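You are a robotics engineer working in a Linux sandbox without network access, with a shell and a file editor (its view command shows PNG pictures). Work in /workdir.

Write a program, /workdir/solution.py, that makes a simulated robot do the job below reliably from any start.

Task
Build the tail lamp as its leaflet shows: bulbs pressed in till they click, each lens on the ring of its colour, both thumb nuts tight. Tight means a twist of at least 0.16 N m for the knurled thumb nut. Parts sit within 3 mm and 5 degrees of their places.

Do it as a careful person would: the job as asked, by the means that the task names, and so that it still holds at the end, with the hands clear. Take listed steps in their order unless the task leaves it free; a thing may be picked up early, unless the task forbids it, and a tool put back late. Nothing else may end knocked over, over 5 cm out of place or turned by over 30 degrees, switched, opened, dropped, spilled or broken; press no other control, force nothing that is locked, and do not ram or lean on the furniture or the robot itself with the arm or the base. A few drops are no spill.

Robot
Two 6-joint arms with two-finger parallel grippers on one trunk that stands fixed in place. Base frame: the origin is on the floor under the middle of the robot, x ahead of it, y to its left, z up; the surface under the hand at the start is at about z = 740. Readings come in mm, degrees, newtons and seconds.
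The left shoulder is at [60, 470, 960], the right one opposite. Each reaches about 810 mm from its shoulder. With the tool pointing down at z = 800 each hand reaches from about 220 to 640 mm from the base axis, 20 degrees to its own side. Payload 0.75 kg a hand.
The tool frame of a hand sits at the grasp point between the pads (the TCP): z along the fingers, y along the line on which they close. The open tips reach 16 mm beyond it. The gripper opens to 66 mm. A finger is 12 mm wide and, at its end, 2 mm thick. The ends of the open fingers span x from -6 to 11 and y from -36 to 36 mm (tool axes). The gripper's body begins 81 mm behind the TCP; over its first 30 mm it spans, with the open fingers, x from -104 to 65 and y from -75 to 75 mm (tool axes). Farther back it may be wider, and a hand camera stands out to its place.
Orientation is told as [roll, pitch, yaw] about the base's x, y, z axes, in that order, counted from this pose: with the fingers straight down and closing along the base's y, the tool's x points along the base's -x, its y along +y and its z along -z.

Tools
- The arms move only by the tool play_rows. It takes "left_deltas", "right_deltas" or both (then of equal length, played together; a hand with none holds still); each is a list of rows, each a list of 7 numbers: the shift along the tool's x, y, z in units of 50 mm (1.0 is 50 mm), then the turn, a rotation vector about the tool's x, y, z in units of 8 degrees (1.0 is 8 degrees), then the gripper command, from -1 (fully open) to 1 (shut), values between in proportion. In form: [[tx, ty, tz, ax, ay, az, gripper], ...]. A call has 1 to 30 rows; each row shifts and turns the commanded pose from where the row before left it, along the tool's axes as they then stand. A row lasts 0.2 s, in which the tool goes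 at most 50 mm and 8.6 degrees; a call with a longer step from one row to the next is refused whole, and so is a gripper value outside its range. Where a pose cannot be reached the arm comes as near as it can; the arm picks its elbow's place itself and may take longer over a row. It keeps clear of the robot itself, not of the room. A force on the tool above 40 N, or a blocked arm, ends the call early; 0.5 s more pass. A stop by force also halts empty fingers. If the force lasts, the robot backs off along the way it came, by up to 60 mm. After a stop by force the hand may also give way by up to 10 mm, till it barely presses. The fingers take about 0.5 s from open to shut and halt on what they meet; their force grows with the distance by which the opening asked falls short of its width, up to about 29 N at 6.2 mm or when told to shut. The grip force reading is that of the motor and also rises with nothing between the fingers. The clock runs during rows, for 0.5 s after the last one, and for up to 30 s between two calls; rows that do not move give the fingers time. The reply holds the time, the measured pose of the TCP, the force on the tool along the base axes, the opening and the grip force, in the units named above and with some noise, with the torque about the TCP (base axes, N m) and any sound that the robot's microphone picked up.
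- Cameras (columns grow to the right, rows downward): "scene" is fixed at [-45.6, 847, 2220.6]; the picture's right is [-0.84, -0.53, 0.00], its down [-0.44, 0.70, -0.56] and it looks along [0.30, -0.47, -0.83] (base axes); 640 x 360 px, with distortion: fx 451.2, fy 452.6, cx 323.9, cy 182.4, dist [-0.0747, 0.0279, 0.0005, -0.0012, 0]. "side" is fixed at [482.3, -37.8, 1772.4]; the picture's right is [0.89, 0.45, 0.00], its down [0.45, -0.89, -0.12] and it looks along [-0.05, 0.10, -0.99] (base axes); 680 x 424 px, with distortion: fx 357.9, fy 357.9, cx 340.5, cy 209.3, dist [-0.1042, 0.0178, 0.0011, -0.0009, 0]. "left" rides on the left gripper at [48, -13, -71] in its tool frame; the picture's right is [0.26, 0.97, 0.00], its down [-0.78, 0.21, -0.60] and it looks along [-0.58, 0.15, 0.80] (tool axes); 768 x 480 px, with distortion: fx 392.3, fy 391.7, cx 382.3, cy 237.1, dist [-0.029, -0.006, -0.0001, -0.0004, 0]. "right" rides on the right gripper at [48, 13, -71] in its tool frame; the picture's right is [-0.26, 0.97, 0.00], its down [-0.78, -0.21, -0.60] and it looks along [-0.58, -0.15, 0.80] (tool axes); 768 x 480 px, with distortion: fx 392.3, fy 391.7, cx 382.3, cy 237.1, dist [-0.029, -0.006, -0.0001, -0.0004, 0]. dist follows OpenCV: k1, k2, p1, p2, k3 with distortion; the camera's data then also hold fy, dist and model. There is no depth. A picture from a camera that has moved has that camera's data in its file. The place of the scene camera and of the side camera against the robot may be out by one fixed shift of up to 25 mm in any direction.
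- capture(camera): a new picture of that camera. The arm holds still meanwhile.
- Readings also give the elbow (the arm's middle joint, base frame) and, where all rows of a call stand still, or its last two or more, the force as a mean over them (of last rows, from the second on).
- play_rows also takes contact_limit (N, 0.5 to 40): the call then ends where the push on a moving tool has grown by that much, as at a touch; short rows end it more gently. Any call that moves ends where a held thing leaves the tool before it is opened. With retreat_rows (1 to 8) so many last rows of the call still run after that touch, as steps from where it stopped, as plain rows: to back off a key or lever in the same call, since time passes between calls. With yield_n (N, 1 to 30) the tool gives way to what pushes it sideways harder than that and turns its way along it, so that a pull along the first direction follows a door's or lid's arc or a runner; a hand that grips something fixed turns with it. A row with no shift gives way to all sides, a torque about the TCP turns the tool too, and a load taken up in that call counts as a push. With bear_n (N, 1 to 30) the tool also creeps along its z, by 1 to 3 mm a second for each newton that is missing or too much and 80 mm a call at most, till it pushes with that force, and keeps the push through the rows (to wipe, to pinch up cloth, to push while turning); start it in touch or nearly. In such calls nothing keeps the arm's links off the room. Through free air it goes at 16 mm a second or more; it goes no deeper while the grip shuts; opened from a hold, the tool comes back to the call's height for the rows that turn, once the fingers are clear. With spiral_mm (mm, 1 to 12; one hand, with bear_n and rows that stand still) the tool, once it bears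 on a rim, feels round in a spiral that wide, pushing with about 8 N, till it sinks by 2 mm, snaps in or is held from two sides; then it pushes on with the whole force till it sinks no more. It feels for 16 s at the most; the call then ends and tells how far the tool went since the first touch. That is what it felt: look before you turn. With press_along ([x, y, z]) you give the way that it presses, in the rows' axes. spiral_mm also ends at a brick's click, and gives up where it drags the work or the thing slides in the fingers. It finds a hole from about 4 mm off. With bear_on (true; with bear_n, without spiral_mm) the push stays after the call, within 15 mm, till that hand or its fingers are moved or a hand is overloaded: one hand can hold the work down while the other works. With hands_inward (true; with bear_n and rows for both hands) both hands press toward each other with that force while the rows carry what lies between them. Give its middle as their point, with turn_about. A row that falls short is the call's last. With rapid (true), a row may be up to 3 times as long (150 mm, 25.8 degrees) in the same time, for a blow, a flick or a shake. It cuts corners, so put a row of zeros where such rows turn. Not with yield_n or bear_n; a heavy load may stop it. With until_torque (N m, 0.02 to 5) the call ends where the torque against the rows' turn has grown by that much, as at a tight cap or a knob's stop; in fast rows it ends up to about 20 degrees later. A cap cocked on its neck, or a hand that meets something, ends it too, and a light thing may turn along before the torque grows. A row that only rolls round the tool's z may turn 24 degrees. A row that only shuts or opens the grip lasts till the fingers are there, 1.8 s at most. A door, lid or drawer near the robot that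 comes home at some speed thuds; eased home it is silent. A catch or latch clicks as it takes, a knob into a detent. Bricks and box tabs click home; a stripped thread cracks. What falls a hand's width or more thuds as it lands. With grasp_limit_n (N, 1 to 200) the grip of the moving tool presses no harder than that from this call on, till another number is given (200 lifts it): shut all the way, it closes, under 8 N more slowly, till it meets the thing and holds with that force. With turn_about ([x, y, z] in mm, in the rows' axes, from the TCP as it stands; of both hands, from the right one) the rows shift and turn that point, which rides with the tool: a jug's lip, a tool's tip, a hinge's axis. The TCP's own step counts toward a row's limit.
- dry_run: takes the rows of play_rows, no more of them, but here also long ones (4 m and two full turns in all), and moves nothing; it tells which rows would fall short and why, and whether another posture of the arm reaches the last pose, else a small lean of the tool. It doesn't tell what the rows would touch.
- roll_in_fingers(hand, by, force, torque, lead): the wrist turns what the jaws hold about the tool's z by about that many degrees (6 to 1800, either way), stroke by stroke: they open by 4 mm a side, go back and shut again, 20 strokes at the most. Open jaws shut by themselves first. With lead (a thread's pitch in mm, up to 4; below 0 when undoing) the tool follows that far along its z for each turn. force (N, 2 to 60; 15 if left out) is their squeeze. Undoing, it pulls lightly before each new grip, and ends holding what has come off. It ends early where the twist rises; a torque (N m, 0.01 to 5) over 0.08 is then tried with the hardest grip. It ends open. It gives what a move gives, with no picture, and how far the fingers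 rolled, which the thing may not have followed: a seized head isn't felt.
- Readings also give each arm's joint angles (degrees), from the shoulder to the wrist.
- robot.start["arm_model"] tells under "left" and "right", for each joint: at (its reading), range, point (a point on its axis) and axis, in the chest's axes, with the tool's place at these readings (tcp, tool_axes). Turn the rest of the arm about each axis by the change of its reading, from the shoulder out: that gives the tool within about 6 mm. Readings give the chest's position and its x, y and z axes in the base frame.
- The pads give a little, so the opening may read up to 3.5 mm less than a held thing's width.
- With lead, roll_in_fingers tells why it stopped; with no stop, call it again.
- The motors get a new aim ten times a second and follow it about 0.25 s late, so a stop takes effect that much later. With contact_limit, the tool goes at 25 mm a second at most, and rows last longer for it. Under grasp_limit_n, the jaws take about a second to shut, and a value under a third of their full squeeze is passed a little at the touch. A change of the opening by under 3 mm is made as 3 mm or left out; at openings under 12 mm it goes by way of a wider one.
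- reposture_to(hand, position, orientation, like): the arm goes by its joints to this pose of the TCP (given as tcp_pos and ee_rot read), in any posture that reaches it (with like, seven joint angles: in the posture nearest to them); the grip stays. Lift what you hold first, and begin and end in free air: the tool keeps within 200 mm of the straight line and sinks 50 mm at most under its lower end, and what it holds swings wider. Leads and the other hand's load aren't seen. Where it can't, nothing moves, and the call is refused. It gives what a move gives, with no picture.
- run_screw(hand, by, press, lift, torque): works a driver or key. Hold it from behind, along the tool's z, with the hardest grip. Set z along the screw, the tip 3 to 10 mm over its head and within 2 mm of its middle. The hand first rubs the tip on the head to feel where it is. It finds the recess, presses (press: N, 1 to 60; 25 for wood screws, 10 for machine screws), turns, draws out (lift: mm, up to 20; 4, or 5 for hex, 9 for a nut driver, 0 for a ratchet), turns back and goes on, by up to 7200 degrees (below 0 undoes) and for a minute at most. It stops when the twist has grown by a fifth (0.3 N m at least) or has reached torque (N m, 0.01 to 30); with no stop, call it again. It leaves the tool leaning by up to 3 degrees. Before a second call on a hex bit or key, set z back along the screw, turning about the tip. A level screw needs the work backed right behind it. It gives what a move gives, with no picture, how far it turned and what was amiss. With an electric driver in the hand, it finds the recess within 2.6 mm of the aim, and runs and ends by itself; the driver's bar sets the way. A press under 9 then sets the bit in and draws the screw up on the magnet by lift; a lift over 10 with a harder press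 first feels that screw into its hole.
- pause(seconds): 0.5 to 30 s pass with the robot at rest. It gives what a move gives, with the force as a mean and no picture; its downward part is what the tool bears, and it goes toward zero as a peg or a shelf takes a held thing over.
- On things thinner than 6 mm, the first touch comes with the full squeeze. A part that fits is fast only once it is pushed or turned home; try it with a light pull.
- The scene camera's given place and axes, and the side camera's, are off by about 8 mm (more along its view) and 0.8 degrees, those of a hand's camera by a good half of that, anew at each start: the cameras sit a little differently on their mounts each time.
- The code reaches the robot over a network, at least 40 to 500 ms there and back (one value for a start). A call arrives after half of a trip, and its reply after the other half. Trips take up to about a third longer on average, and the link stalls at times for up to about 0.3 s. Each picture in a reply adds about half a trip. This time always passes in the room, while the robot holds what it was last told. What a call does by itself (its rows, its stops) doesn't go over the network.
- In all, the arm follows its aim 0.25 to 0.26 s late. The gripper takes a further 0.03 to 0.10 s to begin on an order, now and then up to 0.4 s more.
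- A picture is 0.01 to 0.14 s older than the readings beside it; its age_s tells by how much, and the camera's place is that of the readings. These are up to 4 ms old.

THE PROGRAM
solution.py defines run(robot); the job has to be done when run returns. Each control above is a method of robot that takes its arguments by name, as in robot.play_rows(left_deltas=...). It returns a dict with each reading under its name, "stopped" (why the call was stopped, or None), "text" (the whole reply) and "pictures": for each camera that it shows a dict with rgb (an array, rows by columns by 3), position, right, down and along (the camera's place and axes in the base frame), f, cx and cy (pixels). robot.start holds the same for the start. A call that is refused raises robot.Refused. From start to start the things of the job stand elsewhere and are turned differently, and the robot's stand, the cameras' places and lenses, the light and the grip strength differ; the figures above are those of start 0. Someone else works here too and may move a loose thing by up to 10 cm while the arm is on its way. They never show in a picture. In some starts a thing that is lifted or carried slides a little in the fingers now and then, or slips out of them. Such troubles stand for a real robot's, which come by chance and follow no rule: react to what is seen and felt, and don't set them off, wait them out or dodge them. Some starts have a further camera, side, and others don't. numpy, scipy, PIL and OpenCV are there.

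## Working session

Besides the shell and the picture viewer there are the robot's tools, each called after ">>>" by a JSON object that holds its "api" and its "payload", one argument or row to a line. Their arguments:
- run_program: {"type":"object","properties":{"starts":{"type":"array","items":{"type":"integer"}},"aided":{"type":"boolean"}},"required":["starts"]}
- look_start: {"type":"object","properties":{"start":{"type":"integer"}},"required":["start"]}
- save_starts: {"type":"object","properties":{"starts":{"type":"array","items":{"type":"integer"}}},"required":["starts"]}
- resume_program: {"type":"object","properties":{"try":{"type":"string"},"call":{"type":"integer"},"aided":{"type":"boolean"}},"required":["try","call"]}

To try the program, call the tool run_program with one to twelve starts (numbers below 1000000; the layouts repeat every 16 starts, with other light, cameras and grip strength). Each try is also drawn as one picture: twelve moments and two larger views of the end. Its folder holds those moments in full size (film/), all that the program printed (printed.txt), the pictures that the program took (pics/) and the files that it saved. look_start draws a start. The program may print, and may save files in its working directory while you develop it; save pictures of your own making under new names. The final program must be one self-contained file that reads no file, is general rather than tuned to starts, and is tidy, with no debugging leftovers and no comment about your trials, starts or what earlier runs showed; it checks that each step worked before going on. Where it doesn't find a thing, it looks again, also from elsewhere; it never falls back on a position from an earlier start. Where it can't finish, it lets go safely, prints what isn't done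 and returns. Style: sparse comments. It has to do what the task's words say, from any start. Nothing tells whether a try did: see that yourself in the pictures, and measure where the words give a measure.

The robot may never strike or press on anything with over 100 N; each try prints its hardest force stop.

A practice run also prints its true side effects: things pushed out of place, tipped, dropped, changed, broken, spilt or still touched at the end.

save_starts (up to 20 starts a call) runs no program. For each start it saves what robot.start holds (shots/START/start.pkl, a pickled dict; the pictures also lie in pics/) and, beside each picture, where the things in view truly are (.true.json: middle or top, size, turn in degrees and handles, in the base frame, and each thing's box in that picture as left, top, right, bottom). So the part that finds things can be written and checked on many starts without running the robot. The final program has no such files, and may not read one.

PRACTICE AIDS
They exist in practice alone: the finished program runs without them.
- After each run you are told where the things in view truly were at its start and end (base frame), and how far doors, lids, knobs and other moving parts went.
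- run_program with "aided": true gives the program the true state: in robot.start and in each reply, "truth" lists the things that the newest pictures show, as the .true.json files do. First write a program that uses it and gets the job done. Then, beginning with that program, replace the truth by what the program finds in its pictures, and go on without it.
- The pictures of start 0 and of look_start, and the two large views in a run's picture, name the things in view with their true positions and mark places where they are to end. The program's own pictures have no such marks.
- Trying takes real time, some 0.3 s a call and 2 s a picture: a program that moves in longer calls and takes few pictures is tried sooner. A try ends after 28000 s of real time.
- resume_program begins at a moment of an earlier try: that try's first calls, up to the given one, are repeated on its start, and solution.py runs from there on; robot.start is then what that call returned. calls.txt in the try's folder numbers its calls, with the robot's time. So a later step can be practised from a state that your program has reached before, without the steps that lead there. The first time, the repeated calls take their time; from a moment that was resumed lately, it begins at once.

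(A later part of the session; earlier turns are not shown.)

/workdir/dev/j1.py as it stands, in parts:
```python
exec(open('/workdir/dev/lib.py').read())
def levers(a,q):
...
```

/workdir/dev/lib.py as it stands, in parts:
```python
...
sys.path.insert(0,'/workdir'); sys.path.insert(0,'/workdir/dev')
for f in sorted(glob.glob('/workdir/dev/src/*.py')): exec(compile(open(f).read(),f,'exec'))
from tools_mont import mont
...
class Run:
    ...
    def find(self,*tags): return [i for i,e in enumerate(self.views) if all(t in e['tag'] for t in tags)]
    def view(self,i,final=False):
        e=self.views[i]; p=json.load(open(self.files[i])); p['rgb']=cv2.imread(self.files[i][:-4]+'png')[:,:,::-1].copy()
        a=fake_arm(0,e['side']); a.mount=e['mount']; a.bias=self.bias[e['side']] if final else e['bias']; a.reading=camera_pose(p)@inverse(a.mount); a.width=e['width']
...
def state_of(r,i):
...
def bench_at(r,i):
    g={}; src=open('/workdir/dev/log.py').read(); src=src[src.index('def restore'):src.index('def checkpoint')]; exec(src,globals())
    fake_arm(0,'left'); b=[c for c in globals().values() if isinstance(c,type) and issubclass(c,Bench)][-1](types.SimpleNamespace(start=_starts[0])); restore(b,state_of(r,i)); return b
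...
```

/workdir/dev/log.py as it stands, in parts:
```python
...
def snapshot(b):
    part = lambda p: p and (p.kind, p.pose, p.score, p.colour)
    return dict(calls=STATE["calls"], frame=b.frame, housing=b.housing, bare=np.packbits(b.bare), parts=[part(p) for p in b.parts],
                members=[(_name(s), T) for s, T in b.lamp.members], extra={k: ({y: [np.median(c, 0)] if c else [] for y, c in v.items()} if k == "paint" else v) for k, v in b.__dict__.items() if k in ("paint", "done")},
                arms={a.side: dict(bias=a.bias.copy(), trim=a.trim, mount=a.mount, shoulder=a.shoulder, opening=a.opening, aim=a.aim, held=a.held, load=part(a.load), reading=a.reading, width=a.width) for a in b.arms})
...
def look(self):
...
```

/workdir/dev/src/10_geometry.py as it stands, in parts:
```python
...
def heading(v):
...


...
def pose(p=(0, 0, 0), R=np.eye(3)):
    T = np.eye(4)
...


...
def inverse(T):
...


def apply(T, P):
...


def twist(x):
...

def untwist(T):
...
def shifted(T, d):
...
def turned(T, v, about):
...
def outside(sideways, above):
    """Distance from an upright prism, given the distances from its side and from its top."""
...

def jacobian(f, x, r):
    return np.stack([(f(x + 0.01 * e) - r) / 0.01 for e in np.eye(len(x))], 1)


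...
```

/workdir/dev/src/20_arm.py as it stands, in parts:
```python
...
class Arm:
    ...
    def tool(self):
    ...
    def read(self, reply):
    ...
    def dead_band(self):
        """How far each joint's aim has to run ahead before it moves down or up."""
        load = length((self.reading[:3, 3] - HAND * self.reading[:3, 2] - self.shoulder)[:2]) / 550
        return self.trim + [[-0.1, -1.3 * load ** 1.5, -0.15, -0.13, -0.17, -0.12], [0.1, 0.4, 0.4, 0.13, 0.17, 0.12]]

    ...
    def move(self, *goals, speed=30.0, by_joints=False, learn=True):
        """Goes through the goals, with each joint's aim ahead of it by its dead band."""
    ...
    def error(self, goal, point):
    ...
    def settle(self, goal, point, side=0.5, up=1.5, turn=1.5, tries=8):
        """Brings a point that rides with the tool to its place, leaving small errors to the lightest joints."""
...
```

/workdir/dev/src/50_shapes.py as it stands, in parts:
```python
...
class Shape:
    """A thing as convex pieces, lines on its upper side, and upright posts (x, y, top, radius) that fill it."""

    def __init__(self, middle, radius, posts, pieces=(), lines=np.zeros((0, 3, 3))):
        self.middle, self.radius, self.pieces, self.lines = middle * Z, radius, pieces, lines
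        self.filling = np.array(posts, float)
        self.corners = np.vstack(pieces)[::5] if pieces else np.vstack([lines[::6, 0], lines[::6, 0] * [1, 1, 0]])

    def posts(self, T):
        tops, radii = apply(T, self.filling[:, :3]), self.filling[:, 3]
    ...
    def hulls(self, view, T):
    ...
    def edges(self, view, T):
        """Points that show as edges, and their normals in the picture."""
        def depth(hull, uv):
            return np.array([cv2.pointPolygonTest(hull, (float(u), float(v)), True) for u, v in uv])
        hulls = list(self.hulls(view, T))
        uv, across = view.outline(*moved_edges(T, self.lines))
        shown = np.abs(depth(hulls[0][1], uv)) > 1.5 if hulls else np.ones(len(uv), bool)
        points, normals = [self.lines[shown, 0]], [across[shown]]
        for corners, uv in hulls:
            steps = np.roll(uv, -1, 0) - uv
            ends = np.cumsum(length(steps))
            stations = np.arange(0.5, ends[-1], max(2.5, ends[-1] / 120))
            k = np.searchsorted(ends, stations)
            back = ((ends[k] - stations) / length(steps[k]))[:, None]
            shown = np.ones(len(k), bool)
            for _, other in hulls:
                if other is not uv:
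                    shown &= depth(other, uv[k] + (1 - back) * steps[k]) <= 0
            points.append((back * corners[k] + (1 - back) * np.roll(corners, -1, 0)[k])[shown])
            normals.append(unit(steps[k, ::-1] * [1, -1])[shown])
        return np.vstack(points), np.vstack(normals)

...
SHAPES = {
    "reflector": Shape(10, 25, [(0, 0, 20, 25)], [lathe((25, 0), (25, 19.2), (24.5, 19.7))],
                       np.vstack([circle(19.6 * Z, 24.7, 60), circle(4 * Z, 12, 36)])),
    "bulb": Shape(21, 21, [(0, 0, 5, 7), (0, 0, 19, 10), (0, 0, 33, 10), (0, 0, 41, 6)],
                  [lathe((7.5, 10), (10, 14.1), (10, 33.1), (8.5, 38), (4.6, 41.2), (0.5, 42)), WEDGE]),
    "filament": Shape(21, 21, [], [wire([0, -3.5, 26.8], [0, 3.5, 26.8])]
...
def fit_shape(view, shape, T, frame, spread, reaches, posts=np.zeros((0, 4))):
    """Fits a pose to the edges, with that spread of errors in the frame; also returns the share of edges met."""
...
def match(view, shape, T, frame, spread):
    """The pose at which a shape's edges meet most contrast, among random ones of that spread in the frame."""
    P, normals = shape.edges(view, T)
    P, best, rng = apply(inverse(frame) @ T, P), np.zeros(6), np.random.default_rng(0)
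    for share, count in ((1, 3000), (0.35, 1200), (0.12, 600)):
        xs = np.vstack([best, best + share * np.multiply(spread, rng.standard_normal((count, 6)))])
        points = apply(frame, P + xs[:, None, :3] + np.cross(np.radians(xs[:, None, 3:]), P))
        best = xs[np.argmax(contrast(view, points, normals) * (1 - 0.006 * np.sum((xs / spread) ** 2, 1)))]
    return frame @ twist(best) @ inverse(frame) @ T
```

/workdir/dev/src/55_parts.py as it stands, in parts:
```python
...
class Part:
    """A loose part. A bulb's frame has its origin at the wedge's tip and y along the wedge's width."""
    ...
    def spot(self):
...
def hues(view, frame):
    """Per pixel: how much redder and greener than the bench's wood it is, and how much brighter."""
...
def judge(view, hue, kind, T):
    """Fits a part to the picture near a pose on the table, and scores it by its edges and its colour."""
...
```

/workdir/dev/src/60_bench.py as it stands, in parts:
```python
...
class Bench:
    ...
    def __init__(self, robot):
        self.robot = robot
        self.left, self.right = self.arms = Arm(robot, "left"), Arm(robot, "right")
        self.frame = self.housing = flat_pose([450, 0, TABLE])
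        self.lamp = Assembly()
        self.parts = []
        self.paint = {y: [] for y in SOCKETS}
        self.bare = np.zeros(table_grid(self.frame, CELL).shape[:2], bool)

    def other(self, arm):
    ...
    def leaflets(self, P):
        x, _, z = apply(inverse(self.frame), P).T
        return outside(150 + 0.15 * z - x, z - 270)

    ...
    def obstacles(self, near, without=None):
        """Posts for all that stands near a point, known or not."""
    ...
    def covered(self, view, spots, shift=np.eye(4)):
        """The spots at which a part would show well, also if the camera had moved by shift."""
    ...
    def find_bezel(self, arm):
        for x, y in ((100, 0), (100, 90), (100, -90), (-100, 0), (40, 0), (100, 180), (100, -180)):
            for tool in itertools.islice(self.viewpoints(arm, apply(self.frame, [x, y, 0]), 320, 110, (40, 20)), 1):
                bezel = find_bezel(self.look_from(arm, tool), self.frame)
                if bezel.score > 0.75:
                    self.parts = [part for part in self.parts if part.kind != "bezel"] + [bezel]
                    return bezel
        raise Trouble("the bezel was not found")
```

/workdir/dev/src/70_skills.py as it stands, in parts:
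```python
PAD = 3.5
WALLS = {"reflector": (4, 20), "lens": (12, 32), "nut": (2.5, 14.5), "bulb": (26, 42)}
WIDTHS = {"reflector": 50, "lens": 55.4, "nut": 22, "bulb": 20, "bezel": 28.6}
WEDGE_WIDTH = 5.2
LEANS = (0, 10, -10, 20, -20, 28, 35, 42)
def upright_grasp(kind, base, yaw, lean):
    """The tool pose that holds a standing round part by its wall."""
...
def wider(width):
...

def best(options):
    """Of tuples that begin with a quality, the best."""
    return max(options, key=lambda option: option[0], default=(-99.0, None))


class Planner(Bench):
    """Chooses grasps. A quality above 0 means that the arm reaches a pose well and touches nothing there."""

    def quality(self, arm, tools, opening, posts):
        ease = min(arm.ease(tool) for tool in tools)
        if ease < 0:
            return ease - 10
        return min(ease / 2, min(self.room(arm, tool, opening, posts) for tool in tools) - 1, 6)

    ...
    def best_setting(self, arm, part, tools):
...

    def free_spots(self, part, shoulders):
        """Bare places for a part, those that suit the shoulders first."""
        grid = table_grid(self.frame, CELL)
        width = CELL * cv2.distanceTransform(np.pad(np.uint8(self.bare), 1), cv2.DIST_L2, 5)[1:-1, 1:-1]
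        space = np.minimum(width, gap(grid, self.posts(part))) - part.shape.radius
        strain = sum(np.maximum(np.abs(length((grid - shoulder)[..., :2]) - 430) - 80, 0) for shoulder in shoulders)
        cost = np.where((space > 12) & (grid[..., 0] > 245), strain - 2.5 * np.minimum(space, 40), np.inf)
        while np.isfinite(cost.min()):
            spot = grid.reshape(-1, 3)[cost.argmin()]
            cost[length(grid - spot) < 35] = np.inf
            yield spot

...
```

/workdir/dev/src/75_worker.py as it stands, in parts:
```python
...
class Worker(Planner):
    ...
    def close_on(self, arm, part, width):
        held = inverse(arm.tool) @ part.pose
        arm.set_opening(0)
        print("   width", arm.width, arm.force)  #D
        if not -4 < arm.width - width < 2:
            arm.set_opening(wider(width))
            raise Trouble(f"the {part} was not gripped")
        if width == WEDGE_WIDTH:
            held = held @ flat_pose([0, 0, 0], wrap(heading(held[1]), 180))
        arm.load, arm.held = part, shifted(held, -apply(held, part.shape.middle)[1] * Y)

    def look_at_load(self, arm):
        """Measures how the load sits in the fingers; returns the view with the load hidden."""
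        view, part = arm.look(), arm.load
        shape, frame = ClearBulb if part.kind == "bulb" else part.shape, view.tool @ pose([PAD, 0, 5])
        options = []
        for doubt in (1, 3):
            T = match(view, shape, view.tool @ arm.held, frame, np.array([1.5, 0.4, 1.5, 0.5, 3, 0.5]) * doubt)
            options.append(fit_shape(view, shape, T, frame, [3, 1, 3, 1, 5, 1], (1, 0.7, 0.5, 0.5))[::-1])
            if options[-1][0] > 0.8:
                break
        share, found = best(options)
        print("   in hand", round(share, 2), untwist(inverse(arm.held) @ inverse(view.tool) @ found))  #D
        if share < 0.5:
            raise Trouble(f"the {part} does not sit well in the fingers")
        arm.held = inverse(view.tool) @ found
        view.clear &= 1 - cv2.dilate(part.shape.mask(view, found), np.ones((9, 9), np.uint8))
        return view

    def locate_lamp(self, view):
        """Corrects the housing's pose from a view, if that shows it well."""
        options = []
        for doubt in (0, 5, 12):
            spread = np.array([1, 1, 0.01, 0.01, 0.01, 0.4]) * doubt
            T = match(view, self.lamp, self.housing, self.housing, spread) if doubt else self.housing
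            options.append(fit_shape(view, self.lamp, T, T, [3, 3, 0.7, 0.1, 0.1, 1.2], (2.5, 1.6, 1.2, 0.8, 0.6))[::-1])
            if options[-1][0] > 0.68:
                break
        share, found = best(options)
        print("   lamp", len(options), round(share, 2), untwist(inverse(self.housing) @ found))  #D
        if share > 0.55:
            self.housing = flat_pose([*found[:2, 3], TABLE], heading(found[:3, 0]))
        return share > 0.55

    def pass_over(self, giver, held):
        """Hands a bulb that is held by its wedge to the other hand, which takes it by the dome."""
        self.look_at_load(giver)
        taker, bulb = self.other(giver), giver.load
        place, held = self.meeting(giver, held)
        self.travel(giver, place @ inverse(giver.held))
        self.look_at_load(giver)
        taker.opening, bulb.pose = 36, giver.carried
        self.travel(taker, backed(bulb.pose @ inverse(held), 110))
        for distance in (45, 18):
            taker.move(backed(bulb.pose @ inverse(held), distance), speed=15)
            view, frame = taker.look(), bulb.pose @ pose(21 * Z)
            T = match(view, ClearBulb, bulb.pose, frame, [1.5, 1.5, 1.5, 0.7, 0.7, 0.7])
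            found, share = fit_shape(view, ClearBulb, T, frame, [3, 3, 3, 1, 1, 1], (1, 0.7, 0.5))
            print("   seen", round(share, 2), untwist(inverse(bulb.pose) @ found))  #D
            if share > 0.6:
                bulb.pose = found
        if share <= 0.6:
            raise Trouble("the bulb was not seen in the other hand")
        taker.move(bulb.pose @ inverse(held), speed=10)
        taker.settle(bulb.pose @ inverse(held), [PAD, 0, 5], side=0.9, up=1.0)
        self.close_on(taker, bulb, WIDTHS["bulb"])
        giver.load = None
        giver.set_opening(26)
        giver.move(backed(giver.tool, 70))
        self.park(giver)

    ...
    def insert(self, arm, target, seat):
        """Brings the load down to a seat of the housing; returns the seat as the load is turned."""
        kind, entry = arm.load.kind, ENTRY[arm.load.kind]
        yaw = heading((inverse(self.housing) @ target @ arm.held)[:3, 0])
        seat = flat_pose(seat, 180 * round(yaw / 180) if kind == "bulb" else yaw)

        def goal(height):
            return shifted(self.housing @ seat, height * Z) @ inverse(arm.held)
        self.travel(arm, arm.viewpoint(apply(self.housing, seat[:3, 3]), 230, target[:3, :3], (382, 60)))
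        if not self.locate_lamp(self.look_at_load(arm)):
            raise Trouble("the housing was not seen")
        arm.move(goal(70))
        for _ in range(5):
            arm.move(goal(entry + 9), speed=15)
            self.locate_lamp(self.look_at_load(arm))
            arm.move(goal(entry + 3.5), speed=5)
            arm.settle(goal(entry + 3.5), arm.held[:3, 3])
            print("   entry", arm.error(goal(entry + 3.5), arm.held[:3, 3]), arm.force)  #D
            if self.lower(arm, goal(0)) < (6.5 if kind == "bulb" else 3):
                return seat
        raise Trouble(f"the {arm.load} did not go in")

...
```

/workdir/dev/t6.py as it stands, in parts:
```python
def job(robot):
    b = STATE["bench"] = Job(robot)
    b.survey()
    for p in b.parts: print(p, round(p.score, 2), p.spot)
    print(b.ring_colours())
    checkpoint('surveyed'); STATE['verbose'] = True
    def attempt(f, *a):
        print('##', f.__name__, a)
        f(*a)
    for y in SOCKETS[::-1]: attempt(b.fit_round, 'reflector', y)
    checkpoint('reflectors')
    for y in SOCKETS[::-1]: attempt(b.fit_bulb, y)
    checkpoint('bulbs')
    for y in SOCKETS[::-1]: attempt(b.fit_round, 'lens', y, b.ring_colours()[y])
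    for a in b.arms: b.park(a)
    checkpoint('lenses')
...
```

View /workdir/tmp/a.png

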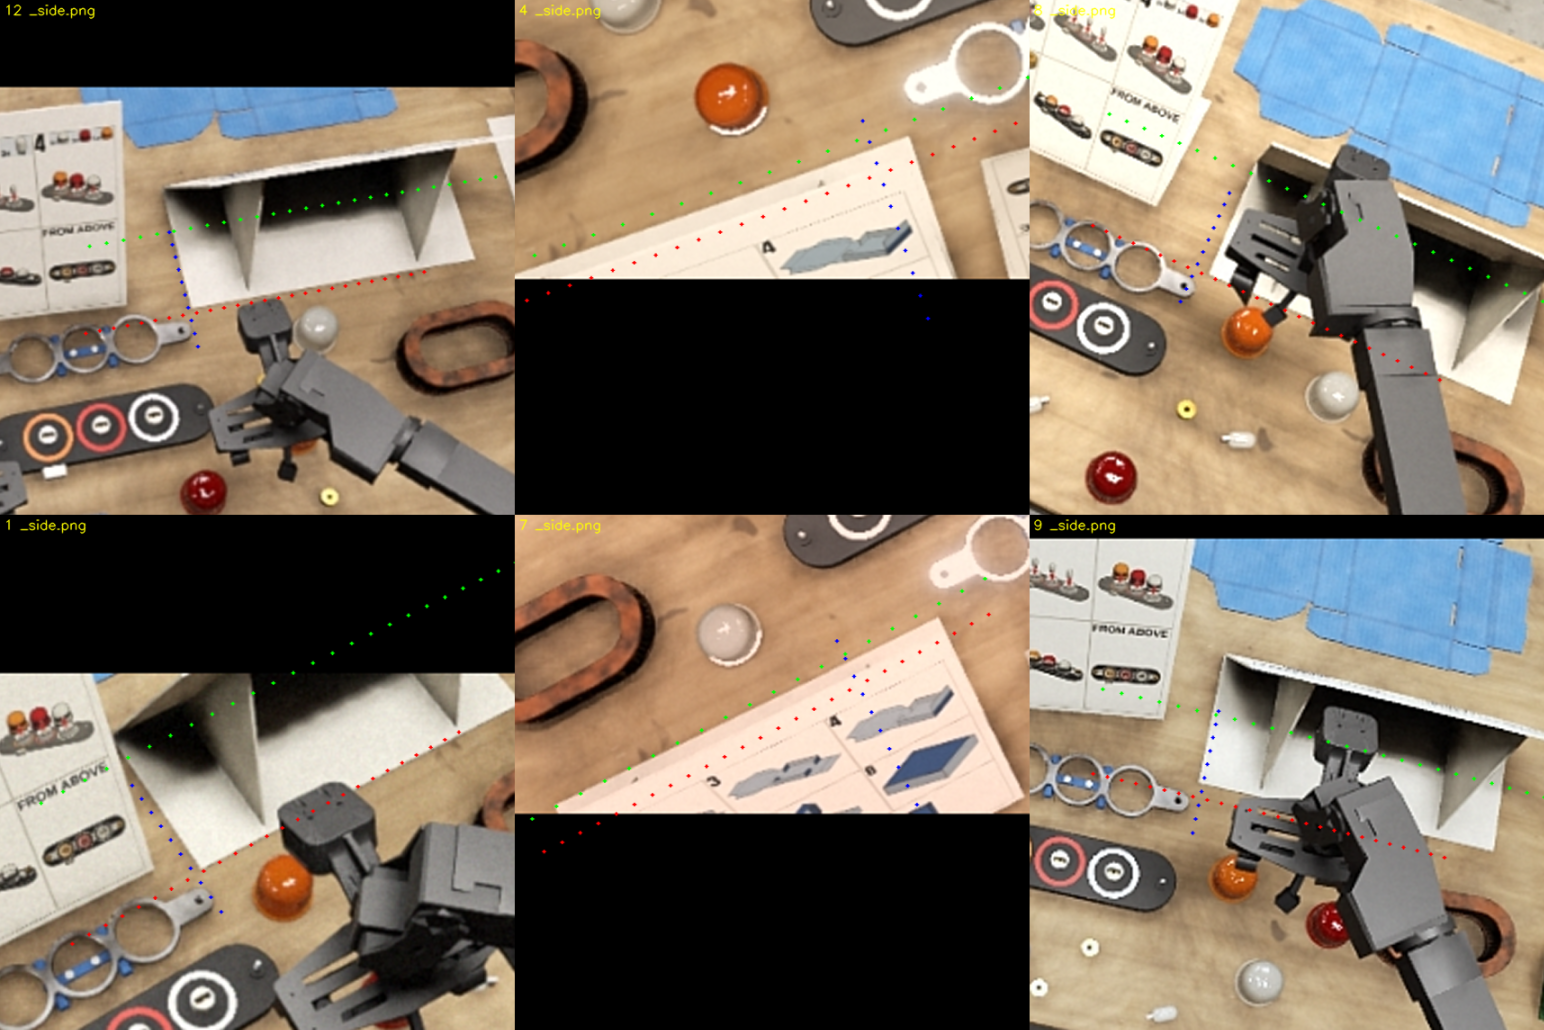

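```bash
cd /workdir; python - <<'E'
def sub(p,*pairs):
    p='/workdir/dev/src/'+p; s=open(p).read()
    for a,b in zip(pairs[::2],pairs[1::2]):
        assert a in s,a
        s=s.replace(a,b)
    open(p,'w').write(s)
open('/workdir/dev/ed.py','w').write('''def sub(p,*pairs):
    import glob
    p=glob.glob('/workdir/dev/src/'+p+'*')[0] if p[0].isdigit() else '/workdir/'+p; s=open(p).read()
    for a,b in zip(pairs[::2],pairs[1::2]):
        if isinstance(a,tuple): i=s.index(a[0]); j=s.index(a[1],i) if a[1] else len(s); s=s[:i]+b+s[j:]; continue
        assert a in s,a
        s=s.replace(a,b)
    open(p,'w').write(s)
''')
E
python - <<'E'
exec(open('/workdir/dev/ed.py').read())
sub('20','''        return self.trim + [[-0.1, -1.3 * load ** 1.5, -0.15, -0.13, -0.17, -0.12], [0.1, 0.4, 0.4, 0.13, 0.17, 0.12]]''',
'''        middle, half = np.array([[0, 0.6 - 1.6 * load, 0.2, 0, -0.15, 0], [0.1, 0.5 + 0.33 * load, 0.4, 0.11, 0.16, 0.1]])
        return self.trim + [middle - half, middle + half]''')
sub('50','''        for corners, uv in hulls:
''','''        for i, (corners, uv) in enumerate(hulls):
''','''            for _, other in hulls:
                if other is not uv:
                    shown &= depth(other, uv[k] + (1 - back) * steps[k]) <= 0
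''','''            for _, other in hulls[:i]:
                shown &= depth(other, uv[k] + (1 - back) * steps[k]) <= 0
''','''A thing as convex pieces, lines''','''A thing as convex pieces (the first in front), lines''',
'''    return frame @ twist(best) @ inverse(frame) @ T
''','''    return frame @ twist(best) @ inverse(frame) @ T


def refit(view, shape, T, frame, spread, reaches, good):
    """Share of edges met and pose: near T if the share is good there, else the best that wider searches give."""
    options = []
    for doubt in (0, 0.6, 1.5, 3.5):
        guess = match(view, shape, T, frame, np.multiply(spread, doubt)) if doubt else T
        options.append(fit_shape(view, shape, guess, frame, spread, reaches)[::-1])
        if options[-1][0] > good:
            break
    print("   refit", [round(float(o[0]), 2) for o in options], end="")  #D
    return best(options)
''')
sub('70',('def best(options)','class Planner'),'')
sub('10','def jacobian(','''def best(options):
    """Of tuples that begin with a quality, the best."""
    return max(options, key=lambda option: option[0], default=(-99.0, None))


def jacobian(''')
sub('60','''        x, _, z = apply(inverse(self.frame), P).T
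        return outside(150 + 0.15 * z - x, z - 270)''','''        """Distance from the leaflet stands; the one behind the bezel leans away."""
        x, y, z = apply(inverse(self.frame), P).T
        recess = np.where((y > self.recess_from) & (z < 150), np.minimum(0.6 * z, 55), 0)
        return outside(150 + 0.15 * z + recess - x, z - 270)''',
'''        self.parts = []
''','''        self.parts, self.recess_from = [], np.inf
''','''                    return bezel
''','''                    self.recess_from = apply(inverse(self.frame), bezel.spot)[1] - 215
                    return bezel
''')
sub('70','''    def free_spots(''','''    def plan_bezel(self, bezel, seat):
        """Quality, arm, grasp on one of the bezel's tabs, and final tool pose."""
        plans = []
        for arm, lean in itertools.product(self.arms, range(10, 46, 5)):
            outward = bezel.pose[:3, 1] * np.sign(bezel.pose[:3, 1] @ (arm.shoulder - bezel.spot))
            grasp = upright_grasp("bezel", bezel.pose[:3, 3] + TAB * outward, heading(-outward), lean)
            target = seat @ inverse(bezel.pose) @ grasp
            taking = self.quality(arm, [grasp, shifted(grasp, 20 * Z)], wider(WIDTHS["bezel"]), self.obstacles(grasp[:3, 3], bezel))
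            setting = self.best_setting(arm, bezel, [target])[0]
            plans.append((min(taking, setting) - lean / 25, arm, grasp, target))
        return best(plans)

    def free_spots(''','''"bulb": (26, 42)}''','''"bulb": (26, 42), "bezel": (-3, 8)}''','''WEDGE_WIDTH = 5.2''','''WEDGE_WIDTH, TAB = 5.2, 124.0''')
sub('75',('''        shape, frame = ClearBulb''','''        print("   in hand"'''),'''        share, found = refit(view, ClearBulb if part.kind == "bulb" else part.shape, view.tool @ arm.held,
                             view.tool @ pose([PAD, 0, 5]), [2, 0.6, 2, 0.7, 4, 0.7], (1.2, 0.8, 0.5, 0.5), 0.86)
''',('''        options = []
        for doubt in (0, 5, 12)''','''        print("   lamp"'''),'''        share, found = refit(view, self.lamp, self.housing, self.housing, [4, 4, 0.7, 0.1, 0.1, 1.5], (2.5, 1.6, 1.2, 0.8, 0.6), 0.68)
''','''len(options), ''','',
'''        self.look_at_load(giver)
        taker, bulb = self.other(giver), giver.load
''','''        taker, bulb = self.other(giver), giver.load
''','''        self.look_at_load(giver)
        taker.opening''','''        if giver.held[0, 2] > 0:
            self.look_at_load(giver)
        taker.opening''',
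('''            view, frame = taker.look()''','''            print("   seen"'''),'''            share, found = refit(taker.look(), ClearBulb, bulb.pose, bulb.pose @ pose(21 * Z), [2, 2, 2, 2, 1, 1], (1.5, 1, 0.7, 0.5), 0.8)
''',
('''        if width == WEDGE_WIDTH:''','''        arm.load, arm.held'''),'''        if width == WEDGE_WIDTH or part.kind == "bezel":
            held = turned(held, np.degrees(np.cross(held[:3, 0], Y)) * np.sign(held[1, 0]), np.array([PAD, 0, 10]))
''',
'''            arm.move(goal(entry + 3.5), speed=5)
            arm.settle(goal(entry + 3.5), arm.held[:3, 3])
            print("   entry", arm.error(goal(entry + 3.5), arm.held[:3, 3]), arm.force)  #D
''','''            for height in (entry + 6, entry + 3):
                arm.move(goal(height), speed=4)
                print("   near", arm.error(goal(height), arm.held[:3, 3]), arm.force)  #D
            arm.settle(goal(entry + 3), arm.held[:3, 3], side=0.6)
            print("   entry", arm.error(goal(entry + 3), arm.held[:3, 3]), arm.force)  #D
''','''goal(entry + 9)''','''goal(entry + 11)''')
sub('dev/log.py','("paint", "done")','("paint", "done", "recess_from")')
E
cat > dev/w5.py <<'E'
exec(open('/workdir/dev/lib.py').read())
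r=Run('012_start10'); held=state_of(r,96)['arms']['right']['held']
for i in range(96,102):
    v=r.view(i); s,T=refit(v,SHAPES['lens'],v.tool@held,v.tool@pose([PAD,0,5]),[2,.6,2,.7,4,.7],(1.2,.8,.5,.5),0.86); print(untwist(inverse(held)@inverse(v.tool)@T),end=' ')
    s,T=fit_shape(v,SHAPES['lens'],v.tool@state_of(r,99)['arms']['right']['held'],v.tool@pose([PAD,0,5]),[2,.6,2,.7,4,.7],(1.2,.8,.5,.5))[::-1]; print('wrong',round(s,2))
for n in ('012_start0','012_start9','012_start10'):
    r=Run(n); S=pickle.loads(dict(r.checks)['surveyed']); 
    for p in S['parts']:
        if p[0] in('lens','bulb'):
            sc=[]
            for i in r.find('sweep'):
                v=r.view(i,True); b=bench_at(r,i)
                if b.covered(v,Part(*p).spot[None])[0]: sc.append(round(judge(v,hues(v,b.frame),p[0],p[1]).score,2))
            print(p[0],p[3],round(p[2],2),np.array(sc),end='; ')
    print()
E
python dev/w5.py
```

```text
   refit [0.96][-0.16  0.23  0.08  0.04  2.94  0.06] wrong 0.87
   refit [0.96][ 0.02  0.12 -0.02 -0.08  2.37  0.08] wrong 0.86
   refit [0.96][-0.02  0.11  0.04 -0.08  2.31  0.06] wrong 0.86
   refit [0.97][ 0.    0.12  0.1  -0.12  2.34  0.06] wrong 0.83
   refit [0.96][0.1  0.18 0.07 0.03 2.   0.06] wrong 0.83
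   refit [0.94][ 0.4   0.1   0.02 -0.04  1.07  0.05] wrong 0.83
bulb None 1.0 [0.97 1.  ]; lens red 1.0 [0.95 0.99]; lens white 0.97 [0.99 0.92 0.96]; bulb None 0.95 [0.95]; bulb None 0.86 [0.87]; lens orange 0.79 [0.73 0.76]; 
bulb None 1.0 [0.99 0.96]; bulb None 1.0 [0.99 0.9  0.97]; lens white 0.99 [0.96 0.97 0.99 0.8  0.98]; lens red 0.98 [0.92 0.97]; bulb None 0.89 [0.86 0.82 0.89]; lens orange 0.86 [0.86 0.89 0.93]; 
bulb None 1.0 [0.98 0.98 1.  ]; bulb None 1.0 [0.96 0.85 0.99 0.98]; lens red 0.99 [0.95 0.98]; lens orange 0.96 [0.97 0.97]; bulb None 0.96 [0.97 1.   0.88 0.94]; lens white 0.85 [0.94 0.95]; 
```

```bash
cd /workdir && wc -l dev/src/*.py && cat dev/src/10_geometry.py dev/src/20_arm.py
```

```text
  118 dev/src/10_geometry.py
  206 dev/src/20_arm.py
  101 dev/src/30_view.py
   60 dev/src/40_housing.py
  188 dev/src/50_shapes.py
  146 dev/src/55_parts.py
  239 dev/src/60_bench.py
  146 dev/src/70_skills.py
  162 dev/src/75_worker.py
   65 dev/src/80_job.py
 1431 total
"""Builds the tail lamp: reflectors, bulbs, lenses, bezel, thumb nuts. Units are mm, degrees and newtons."""
import itertools

import cv2
import numpy as np

X, Y, Z = np.eye(3)
DOWN = np.diag([-1.0, 1.0, -1.0])


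class Trouble(Exception):
    """A step did not work."""


def unit(v):
    v = np.asarray(v, float)
    return v / (np.linalg.norm(v, axis=-1, keepdims=True) + 1e-12)


def length(v):
    return np.linalg.norm(v, axis=-1)


def wrap(a, period=360.0):
    return (a + period / 2) % period - period / 2


def heading(v):
    return np.degrees(np.arctan2(v[1], v[0]))


def angle(u, v):
    return np.degrees(np.arccos(np.clip(unit(u) @ unit(v), -1, 1)))


def rot(v):
    return cv2.Rodrigues(np.radians(np.asarray(v, float)))[0]


def rotvec(R):
    s = np.array([R[2, 1] - R[1, 2], R[0, 2] - R[2, 0], R[1, 0] - R[0, 1]]) / 2
    c = (np.trace(R) - 1) / 2
    if c < -0.9:
        return np.degrees(cv2.Rodrigues(R)[0].ravel())
    return np.degrees(unit(s) * np.arctan2(length(s), c))


def pose(p=(0, 0, 0), R=np.eye(3)):
    T = np.eye(4)
    T[:3, :3], T[:3, 3] = R, p
    return T


def flat_pose(p, yaw=0.0):
    return pose(p, rot(Z * yaw))


def inverse(T):
    return pose(-T[:3, :3].T @ T[:3, 3], T[:3, :3].T)


def apply(T, P):
    return np.asarray(P, float) @ T[:3, :3].T + T[:3, 3]


def twist(x):
    return pose(x[:3], rot(x[3:6]))


def untwist(T):
    return np.r_[T[:3, 3], rotvec(T[:3, :3])]


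def shifted(T, d):
    return pose(T[:3, 3] + d, T[:3, :3])


def turned(T, v, about):
    R = rot(v)
    return pose(about + R @ (T[:3, 3] - about), R @ T[:3, :3])


def between(A, B, s):
    w = rotvec(A[:3, :3].T @ B[:3, :3])
    return pose(A[:3, 3] + s * (B[:3, 3] - A[:3, 3]), A[:3, :3] @ rot(w * s))


def hand_axes(yaw, lean=0.0):
    """Fingers down and closing across the heading yaw; a positive lean lowers the camera's side."""
    return rot(Z * yaw) @ rot(-Y * lean) @ DOWN


def outside(sideways, above):
    """Distance from an upright prism, given the distances from its side and from its top."""
    return np.where((sideways > 0) & (above > 0), np.hypot(sideways, above), np.maximum(sideways, above))


def best(options):
    """Of tuples that begin with a quality, the best."""
    return max(options, key=lambda option: option[0], default=(-99.0, None))


def jacobian(f, x, r):
    return np.stack([(f(x + 0.01 * e) - r) / 0.01 for e in np.eye(len(x))], 1)


def solve(f, x, spread, soft=None, rounds=3):
    """Gauss-Newton with a prior of that spread around zero; returns the solution and its information."""
    x, stiffness = np.array(x, float), 1 / np.square(spread)
    for _ in range(rounds):
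        r = f(x)
        J = jacobian(f, x, r)
        w = np.ones(len(r)) if soft is None else 1 / (1 + (r / soft) ** 2)
        H = J.T @ (J * w[:, None]) + np.diag(stiffness)
        x -= np.linalg.solve(H, J.T @ (w * r) + stiffness * x)
    return x, H


UPPER_ARM, FOREARM, HAND, KINK = 305.9, 300.0, 199.75, 11.25
FULL_OPENING = 66.0
STIFFNESS = np.array([3.0, 4.4, 4.0, 1.05, 1.6, 0.5])
BULK = np.array([[0, 87, -88, 2], [0, -87, -88, 2], [49, 0, -89, 14], [-92, 0, -112, 26], [0, 33, 0, 9], [0, -33, 0, 9]])


class Arm:
    """One arm. Poses are true ones: the readings, corrected by the calibration in bias."""

    def __init__(self, robot, side):
        self.robot, self.side = robot, side
        self.mirror = -1 if side == "left" else 1
        start = robot.start
        self.shoulder = np.add(start["arm_model"][side]["point"][1], np.round(start["chest position"]))
        self.bias, self.trim = np.zeros(18), np.zeros((2, 6))
        self.opening = FULL_OPENING
        self.load, self.held = None, None
        self.heard = ""
        self.read(start)
        self.mount = inverse(self.reading) @ camera_pose(start["pictures"][side])
        self.resync()

    def links(self, q):
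        m = self.mirror
        R = rot(Z * m * q[0])
        elbow = self.shoulder + UPPER_ARM * (R @ rot(Y * (q[1] + KINK)))[:, 2]
        R = R @ rot(Y * (q[1] + q[2]))
        wrist = elbow + FOREARM * R[:, 2]
        R = R @ rot(Z * m * q[3]) @ rot(Y * q[4]) @ rot(Z * m * q[5])
        return elbow, wrist, pose(wrist + HAND * R[:, 2], R)

    def forward(self, q):
        return self.links(q)[2]

    def joints(self, T):
        """Joint angles for a pose, elbow up; a pose out of reach gives the stretched arm."""
        m = self.mirror
        w = T[:3, 3] - HAND * T[:3, 2] - self.shoulder
        d = np.clip(length(w), 50, UPPER_ARM + FOREARM - 0.01)
        lift = np.degrees(np.arccos((UPPER_ARM ** 2 + d * d - FOREARM ** 2) / (2 * UPPER_ARM * d)))
        bend = np.degrees(np.arccos((d * d - UPPER_ARM ** 2 - FOREARM ** 2) / (2 * UPPER_ARM * FOREARM)))
        slope = angle(w, Z) - lift
        E = (rot(Z * heading(w)) @ rot(Y * (slope + bend))).T @ T[:3, :3]
        return np.array([m * heading(w), slope - KINK, bend + KINK, m * heading(E[:, 2]), angle(E[:, 2], Z),
                         m * heading([-E[2, 0], E[2, 1]])])

    def stand(self, bias):
        return pose(self.shoulder) @ twist(bias[12:]) @ pose(-self.shoulder)

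    def corrected(self, reading, bias=None):
        bias = self.bias if bias is None else bias
        q = self.joints(reading)
        return self.stand(bias) @ self.forward(q + bias[:6]) @ inverse(self.forward(q)) @ reading

    def motors(self, T):
        return self.joints(inverse(self.stand(self.bias)) @ T) - self.bias[:6]

    def camera(self, bias=None):
        return self.mount @ twist((self.bias if bias is None else bias)[6:12])

    @property
    def tool(self):
        return self.corrected(self.reading)

    @property
    def carried(self):
        return self.tool @ self.held

    def ease(self, T):
        """Degrees by which a pose stays inside the well-behaved range of the joints and off the robot's body."""
        q = self.motors(T)
        x, _, z = apply(self.forward(q), BULK[:, :3]).T
        return min(100 - abs(q[0]), 67 - q[1], q[2] - 27, 156 - q[2], 110 - abs(q[3]), q[4] - 16, 120 - q[4],
                   168 - abs(q[5]), np.min(outside(x - 171, z - 841) - BULK[:, 3]) - 8)

    def read(self, reply):
        roll, pitch, yaw = reply[self.side + "_ee_rot"]
        self.reading = pose(reply[self.side + "_tcp_pos"], rot(Z * yaw) @ rot(Y * pitch) @ rot(X * roll) @ DOWN)
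        self.force = np.array(reply.get(self.side + "_mean force", reply[self.side + "_force"]))
        self.torque = np.array(reply[self.side + "_ft_torque"])
        self.width = reply[self.side + "_width"]
        self.stopped = reply.get("stopped")
        self.heard += reply.get("text", "")

    def dead_band(self):
        """How far each joint's aim has to run ahead before it moves down or up."""
        load = length((self.reading[:3, 3] - HAND * self.reading[:3, 2] - self.shoulder)[:2]) / 550
        middle, half = np.array([[0, 0.6 - 1.6 * load, 0.2, 0, -0.15, 0], [0.1, 0.5 + 0.33 * load, 0.4, 0.11, 0.16, 0.1]])
        return self.trim + [middle - half, middle + half]

    def resync(self):
        self.aim = self.forward(self.joints(self.reading) + self.dead_band().mean(0))

    def rows(self, aims):
        rows = []
        for goal in aims:
            step = untwist(inverse(self.aim) @ goal)
            n = int(max(length(step[:3]) / 48, length(step[3:]) / 8.3)) + 1
            for aim in [between(self.aim, goal, (i + 1) / n) for i in range(n)]:
                step = untwist(inverse(self.aim) @ aim)
                rows.append([*(step[:3] / 50).tolist(), *(step[3:] / 8).tolist(), self.grip])
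                self.aim = aim
        return rows

    @property
    def grip(self):
        return float(np.clip(1 - 2 * self.opening / FULL_OPENING, -1, 1))

    def still(self, n=1):
        return [[0.0] * 6 + [self.grip]] * n

    def play(self, rows, **options):
        for i in range(0, len(rows), 30):
            self.read(self.robot.play_rows(**{self.side + "_deltas": rows[i:i + 30]}, **options))
            if self.stopped:
                self.resync()
                raise Trouble(f"the {self.side} arm was stopped: {self.stopped}")

    def set_opening(self, opening, **options):
        self.opening = opening
        self.play(self.still(3), **options)

    def way(self, start, goal, speed, by_joints=False):
        """Joint angles row by row, along a straight line or straight in the joints."""
        step = untwist(inverse(start) @ goal)
        first, last = self.motors(start), self.motors(goal)
        n = int(max(length(step[:3]), 4.5 * length(step[3:]), 3.5 * np.abs(last - first).max()) / speed) + 1
        shares = np.arange(1, n + 1) / n
        if n > 3:
            shares = 0.6 * shares + 0.4 * shares ** 2 * (3 - 2 * shares)
        return [first + s * (last - first) if by_joints else self.motors(between(start, goal, s)) for s in shares]

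    def move(self, *goals, speed=30.0, by_joints=False, learn=True):
        """Goes through the goals, with each joint's aim ahead of it by its dead band."""
        before = q = self.joints(self.reading)
        low, high = self.dead_band()
        aims, lead = [], np.clip(self.joints(self.aim) - q, low, high)
        for start, goal in zip([self.tool, *goals], goals):
            for motors in self.way(start, goal, speed, by_joints):
                lead = np.where(motors - q > 0.08, high, np.where(motors - q < -0.08, low, lead))
                before, q = np.where(np.abs(motors - q) > 0.08, q, before), motors
                aims.append(self.forward(q + lead))
        self.play(self.rows(aims) + self.still())
        if length(self.tool[:3, 3] - goals[-1][:3, 3]) > 25:
            self.resync()
            raise Trouble(f"the {self.side} arm did not get there")
        if learn:
            self.learn_band(q - before)

    def learn_band(self, moved):
        slack, band = self.joints(self.aim) - self.joints(self.reading), self.dead_band()
        up, down = moved > 0.08, moved < -0.08
        surprise = np.clip(slack - np.where(up, band[1], np.where(down, band[0], np.clip(slack, *band))), -0.6, 0.6)
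        self.trim = np.clip(self.trim + surprise * np.where([up, down], 0.3, 0.5), -1.2, 1.2)

    def error(self, goal, point):
        tool = self.tool
        return np.r_[apply(goal, point) - apply(tool, point), rotvec(goal[:3, :3] @ tool[:3, :3].T)]

    def effects(self, point):
        """Shift of a point on the tool, and the tool's turn, for one degree of each joint."""
        q = self.joints(self.reading) + self.bias[:6]
        here = self.forward(q)

        def change(dq):
            T = self.forward(q + dq)
            return np.r_[apply(T, point) - apply(here, point), rotvec(T[:3, :3] @ here[:3, :3].T)]
        return jacobian(change, np.zeros(6), np.zeros(6))

    def settle(self, goal, point, side=0.5, up=1.5, turn=1.5, tries=8):
        """Brings a point that rides with the tool to its place, leaving small errors to the lightest joints."""
        scale = np.array([side, side, up, turn, turn, turn])
        for _ in range(tries):
            e = self.error(goal, point) / scale
            if max(length(e[:2]), abs(e[2]), length(e[3:])) < 1 or length(self.force) > 12:
                break
            q, J = self.joints(self.reading), self.effects(point) / scale[:, None]
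            spread = np.array([0.3, 0.3, 0.6, 1.5, 1.5, 1.5]) * max(1.0, length(e[:3] * scale[:3]) / 2)
            dq = solve(lambda dq: J @ dq - e, np.zeros(6), spread, rounds=1)[0]
            idle = np.abs(dq) < [0.06, 0.15, 0.12, 0.06, 0.06, 0.1]
            dq = solve(lambda dq: J @ dq - e, np.zeros(6), np.where(idle, 1e-3, spread), rounds=1)[0]
            low, high = self.dead_band()
            lead = np.where(idle, (low + high) / 2, np.where(dq > 0, high, low))
            self.play(self.rows([self.forward(q + dq + lead)]) + self.still())
            self.learn_band(dq)

    def bear(self, goal, point, force):
        """Stays at the goal and pushes straight down through a point on the tool."""
        J = self.effects(point)
        give = np.degrees(-force * J[2] / 1000) / STIFFNESS
        low, high = self.dead_band()
        lead = np.where(give > 0.1, high, np.where(give < -0.1, low, (low + high) / 2))
        aim = self.forward(self.motors(goal) + give + lead)
        self.play(self.rows([between(self.aim, aim, 0.5), aim]) + self.still(2))

    def look(self):
        picture = self.robot.capture(camera=self.side)["pictures"][self.side]
        self.reading = camera_pose(picture) @ inverse(self.mount)
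        return View(picture, self)

    def viewpoint(self, target, distance, axes, pixel=(382, 110)):
        """The tool pose that shows the target at about that pixel."""
        ray = unit([(pixel[0] - 382) / 392, (pixel[1] - 237) / 392, 1])
        return pose(target - axes @ apply(self.camera(), ray * distance), axes)
```

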